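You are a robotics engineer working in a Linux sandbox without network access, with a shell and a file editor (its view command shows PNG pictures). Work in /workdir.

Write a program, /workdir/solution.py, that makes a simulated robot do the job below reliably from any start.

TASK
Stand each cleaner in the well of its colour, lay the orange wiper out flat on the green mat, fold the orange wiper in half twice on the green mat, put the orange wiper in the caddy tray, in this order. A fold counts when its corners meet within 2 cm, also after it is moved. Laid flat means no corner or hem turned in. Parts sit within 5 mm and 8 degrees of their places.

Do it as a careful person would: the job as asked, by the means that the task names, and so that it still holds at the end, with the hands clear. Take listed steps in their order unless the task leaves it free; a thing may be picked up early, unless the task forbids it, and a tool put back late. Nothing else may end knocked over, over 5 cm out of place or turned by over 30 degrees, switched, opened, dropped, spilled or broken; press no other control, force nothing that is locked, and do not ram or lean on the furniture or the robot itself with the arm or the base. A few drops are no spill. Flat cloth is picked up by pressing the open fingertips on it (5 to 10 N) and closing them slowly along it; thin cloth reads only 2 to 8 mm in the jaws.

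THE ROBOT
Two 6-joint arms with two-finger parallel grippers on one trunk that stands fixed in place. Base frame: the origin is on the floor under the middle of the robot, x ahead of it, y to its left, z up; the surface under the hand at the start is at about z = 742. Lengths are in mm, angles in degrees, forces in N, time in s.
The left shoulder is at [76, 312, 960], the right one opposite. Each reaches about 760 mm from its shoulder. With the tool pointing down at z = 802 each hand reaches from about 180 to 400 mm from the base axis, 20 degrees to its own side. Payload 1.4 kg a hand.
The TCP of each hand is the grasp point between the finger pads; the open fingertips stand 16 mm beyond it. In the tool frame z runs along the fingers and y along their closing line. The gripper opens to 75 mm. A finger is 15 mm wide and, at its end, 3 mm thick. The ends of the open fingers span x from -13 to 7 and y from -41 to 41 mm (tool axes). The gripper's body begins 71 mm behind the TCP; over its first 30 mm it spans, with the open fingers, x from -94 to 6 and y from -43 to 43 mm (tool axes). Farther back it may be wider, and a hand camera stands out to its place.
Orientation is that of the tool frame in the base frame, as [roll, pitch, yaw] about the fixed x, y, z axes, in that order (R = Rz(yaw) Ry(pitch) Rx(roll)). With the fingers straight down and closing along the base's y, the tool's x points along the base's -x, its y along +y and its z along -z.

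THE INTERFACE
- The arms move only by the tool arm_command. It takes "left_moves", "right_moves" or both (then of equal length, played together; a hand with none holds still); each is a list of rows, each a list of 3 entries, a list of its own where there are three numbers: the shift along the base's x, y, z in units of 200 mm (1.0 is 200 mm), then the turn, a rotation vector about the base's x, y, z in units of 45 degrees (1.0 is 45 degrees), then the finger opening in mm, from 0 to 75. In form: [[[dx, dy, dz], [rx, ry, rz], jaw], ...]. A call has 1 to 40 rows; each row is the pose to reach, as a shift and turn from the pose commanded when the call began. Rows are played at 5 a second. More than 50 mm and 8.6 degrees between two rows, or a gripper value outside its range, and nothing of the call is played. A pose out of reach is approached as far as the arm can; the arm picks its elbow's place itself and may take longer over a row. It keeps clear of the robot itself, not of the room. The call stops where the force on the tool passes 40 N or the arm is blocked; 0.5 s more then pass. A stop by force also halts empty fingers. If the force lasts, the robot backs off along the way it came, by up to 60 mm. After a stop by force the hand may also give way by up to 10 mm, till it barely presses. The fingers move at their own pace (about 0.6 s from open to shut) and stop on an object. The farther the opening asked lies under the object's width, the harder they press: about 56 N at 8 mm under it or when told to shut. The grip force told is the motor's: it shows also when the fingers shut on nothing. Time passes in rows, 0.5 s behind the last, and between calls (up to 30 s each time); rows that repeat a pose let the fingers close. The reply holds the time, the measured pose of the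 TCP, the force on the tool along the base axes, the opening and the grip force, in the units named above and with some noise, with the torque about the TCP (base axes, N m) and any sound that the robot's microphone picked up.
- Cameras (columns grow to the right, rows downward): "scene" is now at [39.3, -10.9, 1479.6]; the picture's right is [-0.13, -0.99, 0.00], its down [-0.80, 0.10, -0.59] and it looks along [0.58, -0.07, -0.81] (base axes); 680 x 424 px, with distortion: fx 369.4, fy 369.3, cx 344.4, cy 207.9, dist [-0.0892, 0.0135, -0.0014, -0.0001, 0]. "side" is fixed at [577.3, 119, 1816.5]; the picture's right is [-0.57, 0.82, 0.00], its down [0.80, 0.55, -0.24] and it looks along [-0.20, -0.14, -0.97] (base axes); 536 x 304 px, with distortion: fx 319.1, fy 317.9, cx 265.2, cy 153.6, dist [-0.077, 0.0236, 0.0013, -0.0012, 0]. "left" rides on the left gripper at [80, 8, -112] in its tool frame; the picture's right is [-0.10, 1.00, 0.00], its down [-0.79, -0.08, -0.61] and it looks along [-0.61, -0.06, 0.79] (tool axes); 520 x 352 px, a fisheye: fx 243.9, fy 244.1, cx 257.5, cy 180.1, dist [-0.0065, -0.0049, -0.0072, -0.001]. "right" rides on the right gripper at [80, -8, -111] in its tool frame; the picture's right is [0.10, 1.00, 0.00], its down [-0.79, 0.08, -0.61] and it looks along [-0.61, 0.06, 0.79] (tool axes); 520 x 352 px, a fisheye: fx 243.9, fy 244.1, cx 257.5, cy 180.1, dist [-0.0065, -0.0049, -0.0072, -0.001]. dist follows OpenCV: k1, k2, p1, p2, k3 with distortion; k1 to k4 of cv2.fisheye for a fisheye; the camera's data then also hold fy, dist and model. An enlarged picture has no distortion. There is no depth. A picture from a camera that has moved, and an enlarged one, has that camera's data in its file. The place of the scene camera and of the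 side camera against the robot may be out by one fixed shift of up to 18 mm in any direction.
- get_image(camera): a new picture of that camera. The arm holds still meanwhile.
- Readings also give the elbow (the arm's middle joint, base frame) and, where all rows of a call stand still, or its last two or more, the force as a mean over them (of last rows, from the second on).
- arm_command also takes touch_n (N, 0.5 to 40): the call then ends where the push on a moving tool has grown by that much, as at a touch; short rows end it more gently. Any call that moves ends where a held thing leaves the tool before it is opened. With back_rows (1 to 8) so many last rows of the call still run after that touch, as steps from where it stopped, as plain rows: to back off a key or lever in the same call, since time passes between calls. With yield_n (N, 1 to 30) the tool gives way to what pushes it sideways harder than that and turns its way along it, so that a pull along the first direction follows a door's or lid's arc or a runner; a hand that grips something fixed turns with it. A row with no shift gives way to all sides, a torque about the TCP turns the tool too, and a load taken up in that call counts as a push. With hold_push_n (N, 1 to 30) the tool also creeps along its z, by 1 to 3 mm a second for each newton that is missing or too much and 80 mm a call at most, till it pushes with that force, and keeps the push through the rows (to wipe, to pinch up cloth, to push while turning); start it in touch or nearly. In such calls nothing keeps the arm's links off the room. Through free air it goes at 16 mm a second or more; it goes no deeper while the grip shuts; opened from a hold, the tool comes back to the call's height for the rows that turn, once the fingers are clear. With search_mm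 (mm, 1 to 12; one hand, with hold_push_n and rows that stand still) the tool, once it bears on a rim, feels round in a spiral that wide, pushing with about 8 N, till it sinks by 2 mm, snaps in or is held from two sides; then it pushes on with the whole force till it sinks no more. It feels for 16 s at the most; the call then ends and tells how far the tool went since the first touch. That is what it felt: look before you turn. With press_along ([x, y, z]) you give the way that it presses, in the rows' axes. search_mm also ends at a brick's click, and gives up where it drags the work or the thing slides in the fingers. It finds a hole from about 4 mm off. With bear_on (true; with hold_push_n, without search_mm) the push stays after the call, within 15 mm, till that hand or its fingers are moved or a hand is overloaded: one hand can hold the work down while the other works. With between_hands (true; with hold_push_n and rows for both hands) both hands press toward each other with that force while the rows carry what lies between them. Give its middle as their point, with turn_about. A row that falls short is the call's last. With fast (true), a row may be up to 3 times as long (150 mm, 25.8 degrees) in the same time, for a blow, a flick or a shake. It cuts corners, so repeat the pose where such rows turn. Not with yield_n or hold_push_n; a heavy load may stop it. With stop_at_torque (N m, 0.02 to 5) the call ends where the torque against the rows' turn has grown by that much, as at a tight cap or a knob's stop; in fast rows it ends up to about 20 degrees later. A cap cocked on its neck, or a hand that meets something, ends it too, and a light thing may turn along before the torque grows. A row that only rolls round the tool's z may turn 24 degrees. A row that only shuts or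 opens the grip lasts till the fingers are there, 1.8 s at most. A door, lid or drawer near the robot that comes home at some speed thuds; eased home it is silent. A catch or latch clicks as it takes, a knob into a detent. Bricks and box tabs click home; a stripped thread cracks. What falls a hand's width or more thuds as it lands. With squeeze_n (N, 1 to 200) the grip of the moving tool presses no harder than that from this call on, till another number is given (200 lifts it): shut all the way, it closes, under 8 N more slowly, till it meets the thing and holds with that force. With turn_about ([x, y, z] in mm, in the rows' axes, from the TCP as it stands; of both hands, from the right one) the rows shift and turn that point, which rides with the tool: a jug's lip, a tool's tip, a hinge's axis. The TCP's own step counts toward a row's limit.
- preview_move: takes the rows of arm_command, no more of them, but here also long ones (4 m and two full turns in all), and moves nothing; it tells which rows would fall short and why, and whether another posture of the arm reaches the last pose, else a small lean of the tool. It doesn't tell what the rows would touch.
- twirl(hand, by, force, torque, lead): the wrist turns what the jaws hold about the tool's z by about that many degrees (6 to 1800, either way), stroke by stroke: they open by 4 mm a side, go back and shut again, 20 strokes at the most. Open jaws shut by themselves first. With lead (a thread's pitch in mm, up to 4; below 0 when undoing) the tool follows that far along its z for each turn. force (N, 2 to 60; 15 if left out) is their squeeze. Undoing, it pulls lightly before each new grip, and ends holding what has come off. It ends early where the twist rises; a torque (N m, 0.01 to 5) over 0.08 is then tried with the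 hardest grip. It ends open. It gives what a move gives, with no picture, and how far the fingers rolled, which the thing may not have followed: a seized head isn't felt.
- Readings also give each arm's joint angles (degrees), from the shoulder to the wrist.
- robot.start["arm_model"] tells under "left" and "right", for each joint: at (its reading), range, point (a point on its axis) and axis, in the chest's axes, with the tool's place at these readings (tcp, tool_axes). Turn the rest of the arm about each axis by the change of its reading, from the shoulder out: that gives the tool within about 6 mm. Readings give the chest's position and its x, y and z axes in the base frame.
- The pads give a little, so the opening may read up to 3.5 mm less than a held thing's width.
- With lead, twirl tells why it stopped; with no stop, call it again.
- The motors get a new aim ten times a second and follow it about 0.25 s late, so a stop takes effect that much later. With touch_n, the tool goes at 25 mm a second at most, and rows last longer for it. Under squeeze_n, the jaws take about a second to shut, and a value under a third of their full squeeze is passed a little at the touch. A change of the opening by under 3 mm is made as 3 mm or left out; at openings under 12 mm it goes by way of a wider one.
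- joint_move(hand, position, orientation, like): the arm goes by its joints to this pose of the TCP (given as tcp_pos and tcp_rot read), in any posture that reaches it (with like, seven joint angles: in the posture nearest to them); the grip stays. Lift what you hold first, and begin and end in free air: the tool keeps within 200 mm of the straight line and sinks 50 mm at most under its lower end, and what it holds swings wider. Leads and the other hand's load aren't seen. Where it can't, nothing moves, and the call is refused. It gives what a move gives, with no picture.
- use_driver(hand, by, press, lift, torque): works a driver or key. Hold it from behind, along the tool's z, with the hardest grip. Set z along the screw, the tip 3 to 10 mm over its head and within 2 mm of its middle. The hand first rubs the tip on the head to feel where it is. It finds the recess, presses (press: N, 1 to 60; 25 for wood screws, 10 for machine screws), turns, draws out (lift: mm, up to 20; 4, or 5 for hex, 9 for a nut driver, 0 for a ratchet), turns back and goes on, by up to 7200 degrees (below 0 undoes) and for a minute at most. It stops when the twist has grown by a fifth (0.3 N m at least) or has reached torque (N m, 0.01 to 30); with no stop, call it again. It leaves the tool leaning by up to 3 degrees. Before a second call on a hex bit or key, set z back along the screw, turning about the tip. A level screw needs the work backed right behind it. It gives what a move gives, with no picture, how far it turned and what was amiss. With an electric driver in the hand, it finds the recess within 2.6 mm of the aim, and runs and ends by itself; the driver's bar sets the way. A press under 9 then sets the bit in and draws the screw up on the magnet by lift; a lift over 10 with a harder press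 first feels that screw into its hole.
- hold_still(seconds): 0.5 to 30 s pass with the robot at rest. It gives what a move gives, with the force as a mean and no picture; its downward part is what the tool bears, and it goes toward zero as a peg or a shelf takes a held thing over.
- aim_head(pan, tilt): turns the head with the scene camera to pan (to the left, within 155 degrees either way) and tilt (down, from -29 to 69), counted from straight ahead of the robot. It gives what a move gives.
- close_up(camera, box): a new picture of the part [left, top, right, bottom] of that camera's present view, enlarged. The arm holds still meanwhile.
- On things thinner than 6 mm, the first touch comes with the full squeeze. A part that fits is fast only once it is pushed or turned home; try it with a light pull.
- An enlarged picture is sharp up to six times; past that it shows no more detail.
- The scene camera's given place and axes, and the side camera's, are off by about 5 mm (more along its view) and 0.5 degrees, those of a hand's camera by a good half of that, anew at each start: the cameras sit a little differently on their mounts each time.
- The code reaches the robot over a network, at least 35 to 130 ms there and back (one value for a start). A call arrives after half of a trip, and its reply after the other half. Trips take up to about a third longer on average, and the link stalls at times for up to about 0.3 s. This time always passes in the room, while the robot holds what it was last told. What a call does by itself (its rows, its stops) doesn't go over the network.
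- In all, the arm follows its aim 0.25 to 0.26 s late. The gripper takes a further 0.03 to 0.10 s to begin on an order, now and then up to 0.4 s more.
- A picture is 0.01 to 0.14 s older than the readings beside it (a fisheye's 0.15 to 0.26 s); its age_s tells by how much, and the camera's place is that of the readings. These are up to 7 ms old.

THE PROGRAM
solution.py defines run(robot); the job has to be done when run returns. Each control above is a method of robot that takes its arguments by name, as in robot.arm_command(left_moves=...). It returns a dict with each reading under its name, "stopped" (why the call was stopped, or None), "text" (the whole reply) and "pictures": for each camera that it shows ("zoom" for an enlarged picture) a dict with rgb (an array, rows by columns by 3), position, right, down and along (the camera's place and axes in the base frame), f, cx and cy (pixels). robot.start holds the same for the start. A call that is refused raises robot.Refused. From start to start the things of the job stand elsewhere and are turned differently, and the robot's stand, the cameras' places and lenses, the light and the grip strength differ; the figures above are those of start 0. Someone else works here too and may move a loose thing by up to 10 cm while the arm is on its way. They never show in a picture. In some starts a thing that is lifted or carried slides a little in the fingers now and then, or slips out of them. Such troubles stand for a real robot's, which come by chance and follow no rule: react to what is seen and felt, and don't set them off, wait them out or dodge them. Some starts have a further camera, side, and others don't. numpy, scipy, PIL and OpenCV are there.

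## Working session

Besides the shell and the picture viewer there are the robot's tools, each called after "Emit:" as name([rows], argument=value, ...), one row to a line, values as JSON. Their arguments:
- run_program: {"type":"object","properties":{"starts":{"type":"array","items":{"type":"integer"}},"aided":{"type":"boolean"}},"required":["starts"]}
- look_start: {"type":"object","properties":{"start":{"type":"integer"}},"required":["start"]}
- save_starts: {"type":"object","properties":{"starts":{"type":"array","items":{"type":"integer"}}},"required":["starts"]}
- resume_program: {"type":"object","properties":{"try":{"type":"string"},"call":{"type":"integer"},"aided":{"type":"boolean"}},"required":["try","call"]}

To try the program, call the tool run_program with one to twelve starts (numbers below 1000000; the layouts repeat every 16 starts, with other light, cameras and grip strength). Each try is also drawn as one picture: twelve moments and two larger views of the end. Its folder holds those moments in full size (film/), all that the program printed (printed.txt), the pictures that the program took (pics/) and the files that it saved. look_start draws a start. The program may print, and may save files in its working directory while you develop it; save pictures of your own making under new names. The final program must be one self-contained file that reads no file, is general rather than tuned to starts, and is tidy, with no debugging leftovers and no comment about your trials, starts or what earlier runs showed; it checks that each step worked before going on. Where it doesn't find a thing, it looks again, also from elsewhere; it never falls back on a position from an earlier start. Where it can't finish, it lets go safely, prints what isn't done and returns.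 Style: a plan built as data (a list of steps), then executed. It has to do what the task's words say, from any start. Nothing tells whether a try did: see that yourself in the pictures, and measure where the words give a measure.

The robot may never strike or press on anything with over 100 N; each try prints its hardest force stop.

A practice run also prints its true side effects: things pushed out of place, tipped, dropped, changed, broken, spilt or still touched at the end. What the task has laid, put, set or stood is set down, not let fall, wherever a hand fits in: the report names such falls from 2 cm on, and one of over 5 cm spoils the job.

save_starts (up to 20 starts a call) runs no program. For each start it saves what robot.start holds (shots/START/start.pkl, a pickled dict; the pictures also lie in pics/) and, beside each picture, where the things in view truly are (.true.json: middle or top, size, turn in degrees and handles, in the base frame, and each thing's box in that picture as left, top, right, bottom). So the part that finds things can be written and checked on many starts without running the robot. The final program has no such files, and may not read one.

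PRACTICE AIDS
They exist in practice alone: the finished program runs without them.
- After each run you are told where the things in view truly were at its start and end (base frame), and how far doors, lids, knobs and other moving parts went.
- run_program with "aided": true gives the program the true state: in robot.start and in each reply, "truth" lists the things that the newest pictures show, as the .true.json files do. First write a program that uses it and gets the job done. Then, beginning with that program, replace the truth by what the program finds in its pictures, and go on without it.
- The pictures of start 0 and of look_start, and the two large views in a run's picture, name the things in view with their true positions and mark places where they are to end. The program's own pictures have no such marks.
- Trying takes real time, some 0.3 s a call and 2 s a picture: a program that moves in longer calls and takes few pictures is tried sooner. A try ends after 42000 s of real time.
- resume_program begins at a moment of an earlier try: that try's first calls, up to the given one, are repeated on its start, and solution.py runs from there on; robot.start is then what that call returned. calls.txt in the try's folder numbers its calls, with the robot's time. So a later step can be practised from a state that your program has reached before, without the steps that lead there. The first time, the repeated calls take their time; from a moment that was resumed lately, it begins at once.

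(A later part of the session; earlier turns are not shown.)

View /workdir/v/m.png

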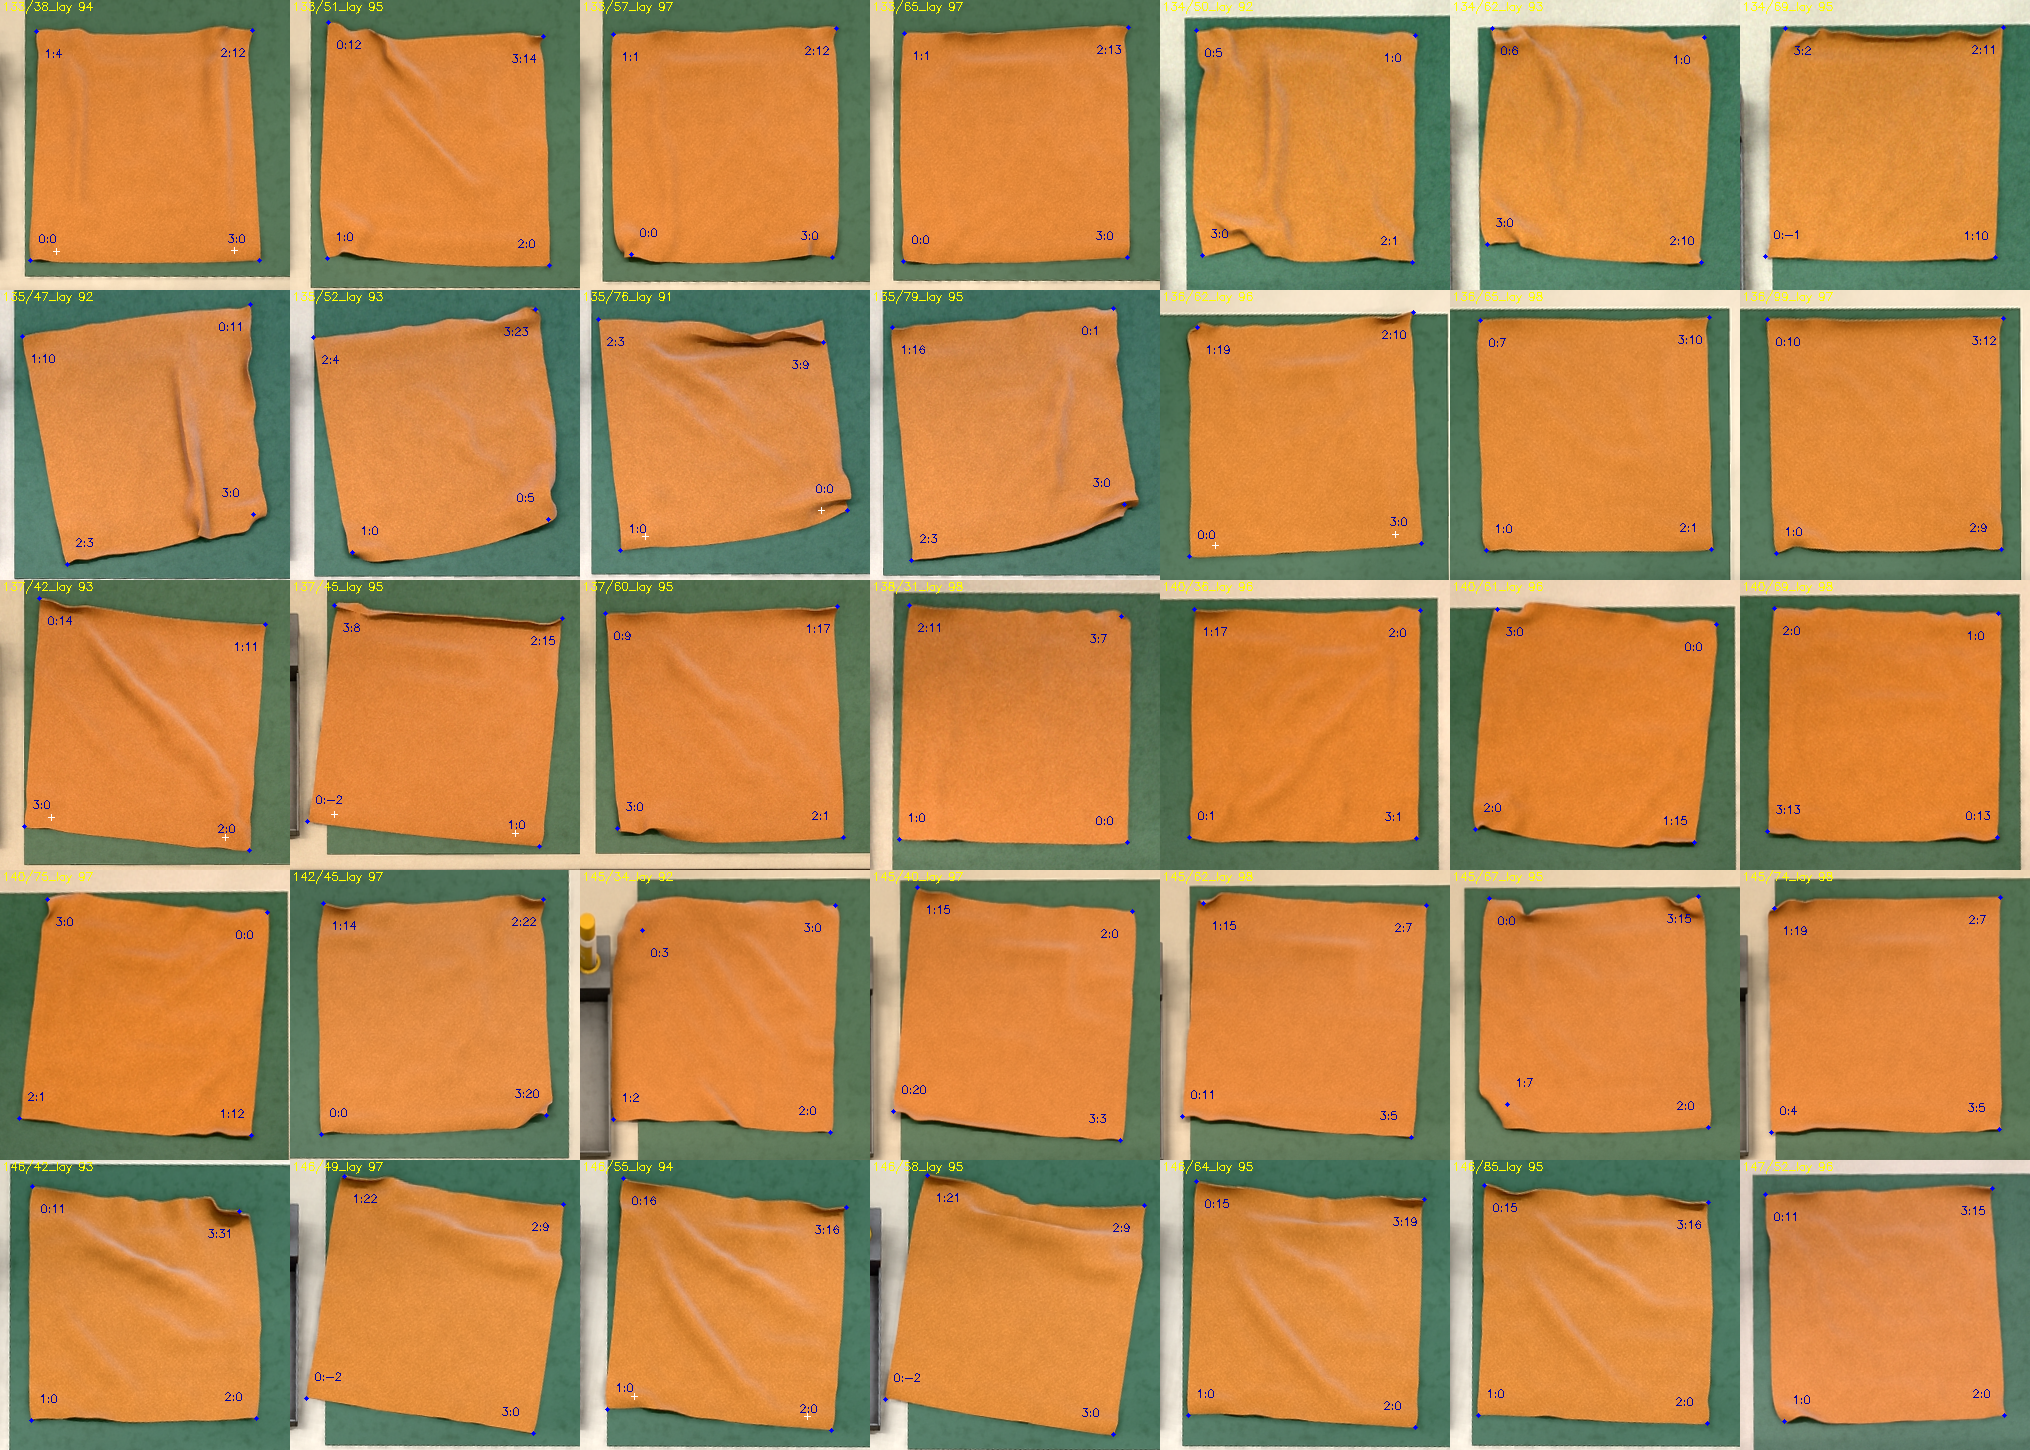

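```bash
cd /workdir && for s in 146 137 135 136 140; do echo "--- $s"; grep -A1 "low C" runs/084_start$s/dev.log | grep -v "^--" | tail -6 | cut -c1-150; grep " down " runs/084_start$s/dev.log | tail -12 | head -4 | cut -c1-170; done
```

```text
--- 146
[371 t683] low C [[478, -69, 745], [249, -84, 743], [242, -374, 743], [487, -355, 762]] d [229, 290, 246, 286, 385, 361] top 776.0 open 0.89
[371 t683]    dirs [array([30., -6.]), array([-4., 10.])] [-85, 88] [[490.0, -100.0, 757.0], [493.0, -327.0, 758.0]]
[458 t863] low C [[280, -48, 742], [460, -85, 749], [472, -350, 758], [278, -336, 743]] d [183, 265, 195, 288, 358, 310] top 771.0 open 0.8
[458 t863]    dirs [array([32., -5.]), array([-5., -0.])] [-73, 87] [[495.0, -106.0, 759.0], [490.0, -325.0, 759.0]]
[487 t927] low C [[480, -68, 746], [235, -86, 743], [246, -375, 743], [493, -349, 759]] d [245, 289, 248, 281, 386, 368] top 774.0 open 0.89
[487 t927]    dirs [array([30., -6.]), array([-4.,  4.])] [-82, 82] [[492.0, -99.0, 757.0], [492.0, -330.0, 758.0]]
[363 t667] down [ 257.8 -288.5  744. ] right tip [ 257.2 -287.8  744.6] az 81.1 lean 10.0 F [-0.7, 0.2, 14.4] w 52.4 0.1
[382 t715] down [411.9 -77.3 744. ] left tip [412.8 -77.9 748.2] az -94.1 lean 10.1 F [-3.8, 4.4, 8.4] w 52.1 0.0
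[382 t715] down [ 392.2 -350.4  744. ] right tip [ 391.9 -351.   744.6] az 86.2 lean -0.3 F [-1.5, 1.3, 10.4] w 52.1 0.0
[395 t740] down [420.9 -78.  744. ] left tip [421.2 -76.2 747.5] az -94.2 lean 9.9 F [0.7, -1.9, 8.3] w 51.8 0.0
--- 137
[263 t434] low C [[254, 17, 741], [228, -280, 743], [487, -302, 756], [484, -30, 781]] d [298, 260, 273, 238, 395, 359] top 782.0 open 0.88
[263 t434]    dirs [array([15., -2.]), array([-4., 10.])] [-85, 85] [[495.0, -43.0, 758.0], [497.0, -275.0, 757.0]]
[324 t559] low C [[492, -17, 752], [481, -293, 755], [241, -320, 744], [252, -31, 743]] d [276, 241, 289, 240, 393, 348] top 776.0 open 0.89
[324 t559]    dirs [array([16., -4.]), array([-4., 15.])] [-84, 85] [[497.0, -50.0, 757.0], [495.0, -270.0, 757.0]]
[369 t641] down [386.9 -33.1 744. ] left tip [386.1 -32.3 744.7] az -90.8 lean -0.0 F [-0.3, -0.8, 9.5] w 51.8 0.1
[405 t693] down [ 310.8 -152.6  744. ] right tip [ 310.8 -153.4  747.1] az 132.9 lean -0.4 F [-2.4, 0.7, 11.5] w 56.2 0.0
[417 t728] down [ 320.6 -385.1  744. ] right tip [ 321.1 -384.5  746.7] az 17.8 lean -0.1 F [-1.3, 1.7, 10.3] w 56.2 0.1
[429 t763] down [304.7 -47.8 744. ] left tip [305.7 -49.8 750.9] az -79.7 lean 30.6 F [-2.8, 3.0, 9.6] w 51.8 0.0
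--- 135
[455 t878] low C [[493, -247, 759], [485, 22, 759], [277, 37, 743], [305, -246, 744]] d [269, 209, 284, 188, 357, 323] top 782.0 open 0.78
[455 t878]    dirs [array([ 9., -3.]), array([-2., 15.])] [-82, 81] [[498.0, -4.0, 757.0], [501.0, -218.0, 757.0]]
[474 t925] low C [[296, -286, 743], [233, 0, 743], [490, 19, 770], [484, -242, 748]] d [292, 259, 261, 193, 362, 348] top 775.0 open 0.83
[474 t925]    dirs [array([10., -4.]), array([-4., 11.])] [-84, 84] [[501.0, -3.0, 757.0], [501.0, -223.0, 756.0]]
[494 t968] low C [[475, -241, 756], [489, 23, 753], [233, 7, 746], [305, -265, 743]] d [264, 256, 281, 172, 346, 341] top 780.0 open 0.83
[494 t968]    dirs [array([ 9., -3.]), array([-5.,  6.])] [-84, 80] [[499.0, -5.0, 756.0], [499.0, -222.0, 758.0]]
[385 t735] down [ 322.9 -229.7  744. ] right tip [ 321.8 -228.8  745.7] az 81.9 lean 20.2 F [-1.0, -0.5, 14.8] w 51.7 0.2
[385 t735] down [306.5 -46.4 744. ] left tip [306.9 -48.1 745. ] az -83.8 lean 15.0 F [0.3, 0.5, 9.5] w 52.3 0.1
[404 t777] down [ 337.9 -202.9  744. ] right tip [ 336.8 -203.9  744. ] az 97.2 lean 4.8 F [-0.5, 1.1, 12.6] w 52.0 0.1
[404 t777] down [309.3   6.1 744. ] left tip [309.3   7.2 745. ] az -92.8 lean 14.9 F [-1.8, 1.8, 11.6] w 52.3 1.3
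--- 136
[303 t486] low C [[487, 29, 753], [235, 25, 743], [236, -263, 744], [493, -244, 769]] d [252, 288, 258, 273, 385, 373] top 772.0 open 0.91
[303 t486]    dirs [array([  5., -14.]), array([-4.,  0.])] [-87, 90] [[497.0, 5.0, 757.0], [501.0, -224.0, 758.0]]
[468 t842] low C [[492, 36, 752], [230, 25, 743], [233, -259, 752], [491, -258, 758]] d [262, 284, 258, 294, 392, 385] top 770.0 open 0.89
[468 t842]    dirs [array([  0., -19.]), array([-4., -0.])] [-87, 89] [[498.0, 8.0, 756.0], [500.0, -228.0, 757.0]]
[417 t710] down [ 388.4 -102.5  744. ] left tip [ 386.5 -103.8  746.3] az -104.2 lean 30.5 F [-2.0, 2.9, 8.3] w 51.7 0.2
[417 t710] down [ 327.1 -241.7  744. ] right tip [ 326.9 -241.2  745.5] az 62.2 lean 24.6 F [-3.7, -1.3, 19.4] w 51.3 0.2
[435 t758] down [ 514.1 -183.5  744. ] right tip [ 513.9 -182.6  744. ] az -46.4 lean -5.2 F [-4.1, -0.5, 8.7] w 52.2 0.0
[435 t758] down [ 298.5 -106.4  744. ] left tip [ 298.  -107.9  745.8] az -56.0 lean 19.8 F [-0.1, 2.7, 10.8] w 51.7 0.1
--- 140
[380 t744] low C [[497, -184, 781], [243, -173, 758], [263, 104, 743], [492, 64, 774]] d [255, 278, 234, 248, 373, 344] top 781.0 open 0.85
[380 t744]    dirs [array([ 5., -4.]), array([-5.,  5.])] [-85, 86] [[499.0, 44.0, 760.0], [499.0, -168.0, 756.0]]
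[423 t834] low C [[234, -196, 756], [499, -190, 780], [499, 70, 784], [242, 93, 756]] d [266, 260, 259, 289, 376, 383] top 784.0 open 0.9
[423 t834]    dirs [array([ 5., -4.]), array([-3., 15.])] [-86, 86] [[500.0, 52.0, 756.0], [501.0, -179.0, 758.0]]
[456 t903] low C [[499, -196, 777], [233, -178, 755], [255, 114, 746], [501, 60, 783]] d [267, 292, 254, 256, 395, 359] top 783.0 open 0.88
[456 t903]    dirs [array([ 5., -2.]), array([-4., 20.])] [-89, 88] [[501.0, 49.0, 760.0], [501.0, -174.0, 759.0]]
[351 t677] down [ 458.4 -153.5  744. ] right tip [ 458.3 -152.1  745. ] az -37.0 lean -15.5 F [0.5, -0.5, 8.5] w 52.1 0.0
[351 t677] down [340.   -2.2 744. ] left tip [340.8  -2.8 744.6] az -52.5 lean 10.3 F [0.1, 0.4, 9.0] w 51.8 0.0
[371 t726] down [ 420.1 -247.9  744. ] right tip [ 421.2 -248.4  741. ] az 117.0 lean 5.1 F [-2.7, 1.3, 11.7] w 51.8 0.1
[371 t726] down [329.7 -50.1 744. ] left tip [330.6 -51.  743.2] az -70.8 lean 5.3 F [0.3, 0.9, 8.9] w 52.1 0.0
```

```bash
cd /workdir; ls; wc -l src/*.py; cat build.sh; cat dev/devtools.py; cat dev/setup.py
```

```text
build.sh
dev
mont.py
old
pics
runs
shots
solution.py
src
start0
v
  306 src/10_geometry.py
  194 src/20_rig.py
   76 src/30_vision.py
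  194 src/40_bench.py
  417 src/50_cleaners.py
  224 src/60_cloth.py
  236 src/70_spread.py
  165 src/80_fold.py
   50 src/90_plan.py
 1862 total
#!/bin/bash
# ./build.sh [extra files appended]  -> solution.py ; also dev/sol.py (sources only, importable)
cd /workdir; cat src/*.py > dev/sol.py; cat src/*.py "$@" > solution.py; python3 -c "import ast;ast.parse(open('solution.py').read())"


# ================================================================ DEV ONLY
import pickle as _pickle, time as _time, os as _os
from PIL import Image as _Image
np.set_printoptions(precision=1, suppress=True, linewidth=200)
_DEV = dict(n=0, rig=None, t0=_time.time(), pics=0)
def LOG(*a):
    rig = _DEV['rig']
    with open('dev.log', 'a') as f:
        print(f"[{_DEV['n']} t{rig.state['t']:.0f}]" if rig else '', *[round(float(x), 1) if isinstance(x, (float, np.floating)) else x for x in a], file=f)
def TRUTH(name):
    return _DEV.setdefault('truth', {}).get(name)
def CLOTH(tag=''):
    t = TRUTH('orange wiper')
    if t: LOG(tag, 'CLOTH', np.array(t['own_corners']).astype(int).tolist(), 'top', t['top_z'], 'open', str(t['lies_open']))
    return t
def HAND(h, tag=''):
    rig = _DEV['rig']; s = rig.state
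    LOG(tag, h, 'tip', rig.tip(h), 'az', heading(-leftward(rig.pose(h).rot[:2, 1])), 'lean', np.degrees(np.arcsin(-rig.pose(h).rot[2, 0])), 'F', s[h + '_ft_force'], 'w', s[h + '_width'], s[h + '_gripper_force'])
def SHOT(pic, tag, marks=(), lines=(), extra=None):
    _os.makedirs('my', exist_ok=True); _DEV['pics'] += 1
    name = f"my/{_DEV['pics']:03d}_{tag}"
    im = np.ascontiguousarray(pic.rgb.copy())
    for l in lines:
        cv2.polylines(im, [np.int32(pic.pixels(l).round())], False, (0, 255, 255), 1)
    for m in marks:
        cv2.drawMarker(im, tuple(int(v) for v in pic.pixels(np.asarray(m, float)).round()), (0, 0, 255), cv2.MARKER_CROSS, 9, 1)
    _Image.fromarray(im).save(name + '.jpg', quality=88)
    rig = _DEV['rig']
    _pickle.dump(dict(pic={k: v for k, v in pic.__dict__.items() if k != 'rgb'}, png=cv2.imencode('.png', pic.rgb)[1], truth=dict(_DEV.get('truth', {})), n=_DEV['n'],
                      poses={h: tuple(rig.pose(h)) for h in HANDS}, widths={h: rig.width(h) for h in HANDS}, extra=_plain(extra)), open(name + '.pkl', 'wb'))
def TAG(t): _DEV['tag'] = t
def TC(bench): return np.array(TRUTH('orange wiper')['own_corners']) + vec(bench.mat - TRUTH('green mat')['top'][:2], 0)
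def DIST(tag, bench):
    t = TRUTH('orange wiper')
    if not t: return
    c = TC(bench); LOG(tag, 'C', c.round().astype(int).tolist(), 'd', [int(length(c[i] - c[j])) for i, j in ((0, 1), (1, 2), (2, 3), (3, 0), (0, 2), (1, 3))], 'top', t['top_z'], 'open', str(t['lies_open']))
def SEEN(w, picture, shape):
    tag = _DEV.pop('tag', 'look')
    SHOT(picture, tag, marks=TC(w.bench) if TRUTH('orange wiper') else [], extra=dict(border=shape.points, mat=w.bench.mat, yaw=w.bench.mat_yaw))
    DIST(f'== {tag} {shape.share:.3f}', w.bench)
def PEEK(w, tag, hand): SHOT(w.rig.look(hand), tag); DIST(tag, w.bench); HAND(hand)
def ARCH(w, tag, a, u):
    SHOT(w.rig.look('right'), tag, extra=dict(a=a, u=u)); HAND('right', tag)
    if TRUTH('orange wiper'): LOG('   rel', ((TC(w.bench) - w.rig.tip('right')) @ np.array([vec(u, 0), vec(leftward(u), 0), UP]).T).round().astype(int).tolist(), 'top', _DEV['top'])
def FLAPS(w, a, u):
    if TRUTH('orange wiper'): _DEV['top'] = (TC(w.bench)[:, :2] - a) @ leftward(u) > 0; LOG('flaps', (TC(w.bench)[:, :2] - a) @ leftward(u))
def EDGE(): return 3 + 3 * (START % 2)
def LIMIT(w):
    if w.rig.state['t'] > _DEV.get('limit', 1e9): raise RuntimeError('time limit')
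def _plain(x):
    if isinstance(x, dict): return {k: _plain(v) for k, v in x.items()}
    if isinstance(x, (list, tuple)): return [_plain(v) for v in x]
    if isinstance(x, Picture): return _plain(x.__dict__)
    return x
def KEEP(name, data): _pickle.dump(_plain(data), open(name + '.pkl', 'wb'))
START = int(_os.getcwd().split('start')[-1].split('_')[0]) if 'start' in _os.getcwd() else 0
_call = Rig.call
def _devcall(self, control, **k):
    _DEV['rig'] = self
    for t in self.state.get('truth', []): _DEV.setdefault('truth', {})[t['name']] = t
    r = _call(self, control, **k); _DEV['n'] += 1
    for t in r.get('truth', []): _DEV.setdefault('truth', {})[t['name']] = t
    if r.get('stopped'): LOG('  stop:', r['stopped'][:150])
    known = ('t:', 'left_', 'right_', 'left joints allow', 'right joints allow', 'chest', 'head pan', 'taken', 'stopped', 'stops so far')
    odd = [l for l in r['text'].split('\n') if l and not l.startswith(known) and 'it has an f' not in l]
    if odd: LOG('  text:', ' | '.join(odd)[:300])
    return r
Rig.call = _devcall
def MARK(spots):
    import glob
    f = sorted(glob.glob('my/*.pkl'))[-1]; d = _pickle.load(open(f, 'rb')); d['extra']['spots'] = [np.array(s) for s in spots]; _pickle.dump(d, open(f, 'wb'))
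def ERR(bench, cleaner, rod):
    t = TRUTH(cleaner.name); m = TRUTH('green mat')
    if not (t and m and rod): return ''
    return f"err {rod.top + rod.axis * cleaner.height / 2 - t['centre'] - vec(bench.mat - m['top'][:2], 0)} tilt {t['tilt']}"
def DEPTH(): return 44
def JAWS(w, tag):
    DIST(tag, w.bench); LOG('   tips', [w.rig.tip(h) for h in HANDS], [w.rig.width(h) for h in HANDS])
    if _DEV.get('jaws'): SHOT(w.rig.look_at('right', w.rig.tip('right') + 80 * np.vstack([np.eye(3), -np.eye(3)])), 'j' + tag)
def ALONG(shape=None):
    if shape: _DEV['along'] = 48 if START % 2 and shape.share > .8 else 32
    return _DEV['along']
_play = Rig.play
def _devplay(self, tracks, jaws=None, **options):
    bench = _DEV.get('bench')
    if bench:
        for h, track in tracks.items():
            c = min((self.arms[h].clearance(q, gripper_points(self.jaw[h]), [t]), k, tip_of(q).round().tolist()) for q in map(self.arms[h].true, track[::-2]) for k, t in bench.things.items() if 'shoulder' not in k)
            if c[0] < 14: LOG('  near', h, *c)
    return _play(self, tracks, jaws, **options)
Rig.play = _devplay
def CORNERS(w, place, u):
    if TRUTH('orange wiper'): return ((TC(w.bench) - at_height(place, MAT_Z)) @ np.array([vec(u, 0), vec(leftward(u), 0), UP]).T).round().astype(int).tolist()
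def JAWS(w, tag):
    if _DEV.get('jaws'): SHOT(w.rig.look('right'), 'j' + tag); DIST(tag, w.bench); LOG('   tips', [w.rig.tip(h) for h in HANDS], [w.rig.width(h) for h in HANDS])
def SPLAY(): return 8 * (START % 2)
def CURTAIN(w, tag):
    if w.shares[-1] < .5: return
    t = np.array([w.rig.tip(h) for h in HANDS]); m = t.mean(0)
    SHOT(w.rig.look_at('scene', [m + [dx, dy, 0] for dx in (-60, 60) for dy in (-170, 170)] + [at_height(m + [-90 if tag == 'near' else -300, 0, 0], 742)]), 'c' + tag); DIST(tag, w.bench)
    LOG('   dirs', [np.degrees(np.arcsin(w.rig.pose(h).rot[:2, 2])).round() for h in HANDS], [round(azimuth_of(w.rig.pose(h))) for h in HANDS], t.round().tolist())
def BEGIN(step):
    n = step.action.__name__
    if _DEV['rig'] and _DEV['rig'].state['t'] > _DEV.get('limit', 1e9) and n == 'spread': raise Trouble('time limit')
    if n == 'fold_once': LOG('FLAT')
    _DEV['after'] = dict(fold_once='half', fold_again='quarter').get(n)
def SEEN(w, picture, shape):
    tag = _DEV.pop('tag', 'look')
    if _DEV.get('after'): TAG(_DEV.pop('after'))
    SHOT(picture, tag, marks=TC(w.bench) if TRUTH('orange wiper') else [], extra=dict(border=shape.points, mat=w.bench.mat, yaw=w.bench.mat_yaw, held=list(w.last_held)))
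    DIST(f'== {tag} {shape.share:.3f}', w.bench)
    if tag in ('half', 'quarter'):
        q = shape.quad(0)
        for k in ((0, 3) if tag == 'half' else (3,)): SHOT(w.rig.look_at('scene', at_height(q[k] + 45 * toward(np.arange(4) * 90), 745)), tag + f'_zoom{k}', extra=dict(q=q, mat=w.bench.mat))
CFG = dict(depth=22, opening=36, roll=6)
def VIEW(w, tag, place=None): SHOT(w.rig.look_at('scene', at_height((vec(350, w.bench.mat[1]) if place is None else place + [-20, -50]) + (200 if place is None else 150) * toward(np.arange(4) * 90), 760)), tag, marks=TC(w.bench)); DIST(tag, w.bench)
CFG = dict(depth=68, roll=5, last=46, mouth=45, off=62, opening=36)
def ZOOM(w, tag, hand, place): SHOT(w.rig.look_at(hand, [at_height(place + 55 * toward(a), z) for a in range(0, 360, 90) for z in (742, 765)]), tag, extra=dict(place=place, mat=w.bench.mat)); DIST(tag, w.bench)
CFG.update(mouth=26, side=16, lifts=2)
CFG.update(side=5, roll=8, push=24, more=14, lift=14)
CFG.update(side=9, roll=10, push=24, gap=5, opening=24, off=16)
CFG.update(side=7, roll=5.5, push=16, gap=5, opening=42, off=16)
CFG.update(side=7, roll=8.5, push=17, gap=5, opening=31, off=14)
CFG.update(side=7, roll=7.5, push=19, gap=5, opening=31, off=14, rub=8, rows=[[(10, 5, 30), (12, 8, 30), (13, 9, 24)], [(13, 9, 17), (13, 10, 11), (13, 10, 6), (13, 10, 0), (13, 10, 0)]])
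CFG.update(side=2, back=22, twist=55, roll=10, push=24, gap=5, opening=24, off=14, rub=4, rows=[[(6, 5, 30), (7, 10, 30), (9, 11, 24)], [(10, 11, 17), (10, 12, 11), (10, 12, 6), (10, 12, 0), (10, 12, 0)]])
CFG.update(side=6, back=19, rub=5, rows=[[(6, 5, 30), (7, 10, 30), (9, 11, 24), (10, 11, 18), (10, 12, 13), (10, 12, 8), (10, 12, 0), (10, 12, 0)]])
CFG.update(under=11, troll=15, crows=[[(12, 3, 30), (13, 4, 24), (13, 5, 18), (13, 6, 13), (13, 7, 0), (13, 7, 0)]])
CFG.update(twist=45, side=7, back=19, rub=5, rows=[[(5, 5, 30), (6, 10, 30), (7, 11, 24), (8, 11, 18), (8, 12, 13), (8, 12, 0), (8, 12, 0), (8, 12, 0)]])
CFG.update(long=4)
CFG.update(limit=750)
CFG.update(a=5, b=52, s=14, shut=8)
CFG.update(A=15, s=16)
CFG.update(A=20, s=10, uroll=45, ud=11, out=[(12, 22, 45), (35, 38, 45), (70, 22, 45)])
CFG.update(rise=(2, 3, 4, 6, 8, 9, 9, 9, 9))

def furnish(bench):
    for name, (ahead, left, half, top) in bench.NEIGHBOURS.items(): bench.things[name] = Block(bench.on_mat(ahead, left), 0, half, TABLE_Z, top)
    for c in CLEANERS: bench.things['seat ' + c.name] = Post(bench.on_mat(64, 327 + c.seat), c.radius, 744 + c.height)
    bench.things.pop('caddy', None); bench.tray = bench.on_mat(-66, 325), 0
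    for name, (ahead, left, half, top) in Caddy.PARTS.items(): bench.things[name] = Block(bench.on_mat(64 + ahead, 327 + left), 0, half, TABLE_Z, top)

def setup(robot):
    rig = Rig(robot); bench = Bench(rig); w = Wiper(bench)
    if 'green mat' not in _DEV.get('truth', {}):
        for t in robot.start.get('truth', []): _DEV.setdefault('truth', {})[t['name']] = t
    bench.park(*HANDS); bench.find_mat(); LOG('mat', bench.mat, bench.mat_yaw, rig.scene_error.pos, TRUTH('green mat')['top'])
    d = bench.mat - TRUTH('green mat')['top'][:2]
    furnish(bench)
    for n in ('contact cleaner can', 'alcohol bottle', 'swab tube', 'grease pen'):
        t = TRUTH(n)
        if t: bench.things[n] = Post(vec(t['centre'][:2]) + d, t['size'][0] / 2, t['foot_top_z'][1])
    for h in HANDS: bench.true_arm(h)
    save(rig, bench)
    return rig, bench, w

def save(rig, bench):
    _pickle.dump(dict(errors={h: rig.arms[h].errors for h in HANDS}, scene=tuple(rig.scene_error), mat=bench.mat, yaw=bench.mat_yaw, things={k: (type(v).__name__, tuple(v)) for k, v in bench.things.items()}, truth=_DEV['truth']), open('state.pkl', 'wb'))

def restore(robot, folder):
    for cam in ('scene', 'left', 'right'):
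        r = robot.get_image(camera=cam); robot.start.setdefault('pictures', {})[cam] = r['pictures'][cam]
        robot.start.update({k: v for k, v in r.items() if k != 'pictures'})
    rig = Rig(robot); bench = Bench(rig); w = Wiper(bench); s = _pickle.load(open(folder + '/state.pkl', 'rb'))
    for h in HANDS: rig.arms[h].errors = s['errors'][h]
    rig.scene_error = Pose(*s['scene']); bench.mat, bench.mat_yaw = s['mat'], s['yaw']; _DEV['truth'] = s['truth']; _DEV['rig'] = rig
    bench.things = {k: globals()[n](*v) for k, (n, v) in s['things'].items()}; furnish(bench)
    return rig, bench, w

def run(robot):
    try: run2(robot)
    except Trouble as e:
        LOG('TROUBLE', e)
        for h in HANDS: HAND(h, 'end')
    except Exception:
        import traceback; LOG('CRASH', traceback.format_exc()); print('CRASH')
```

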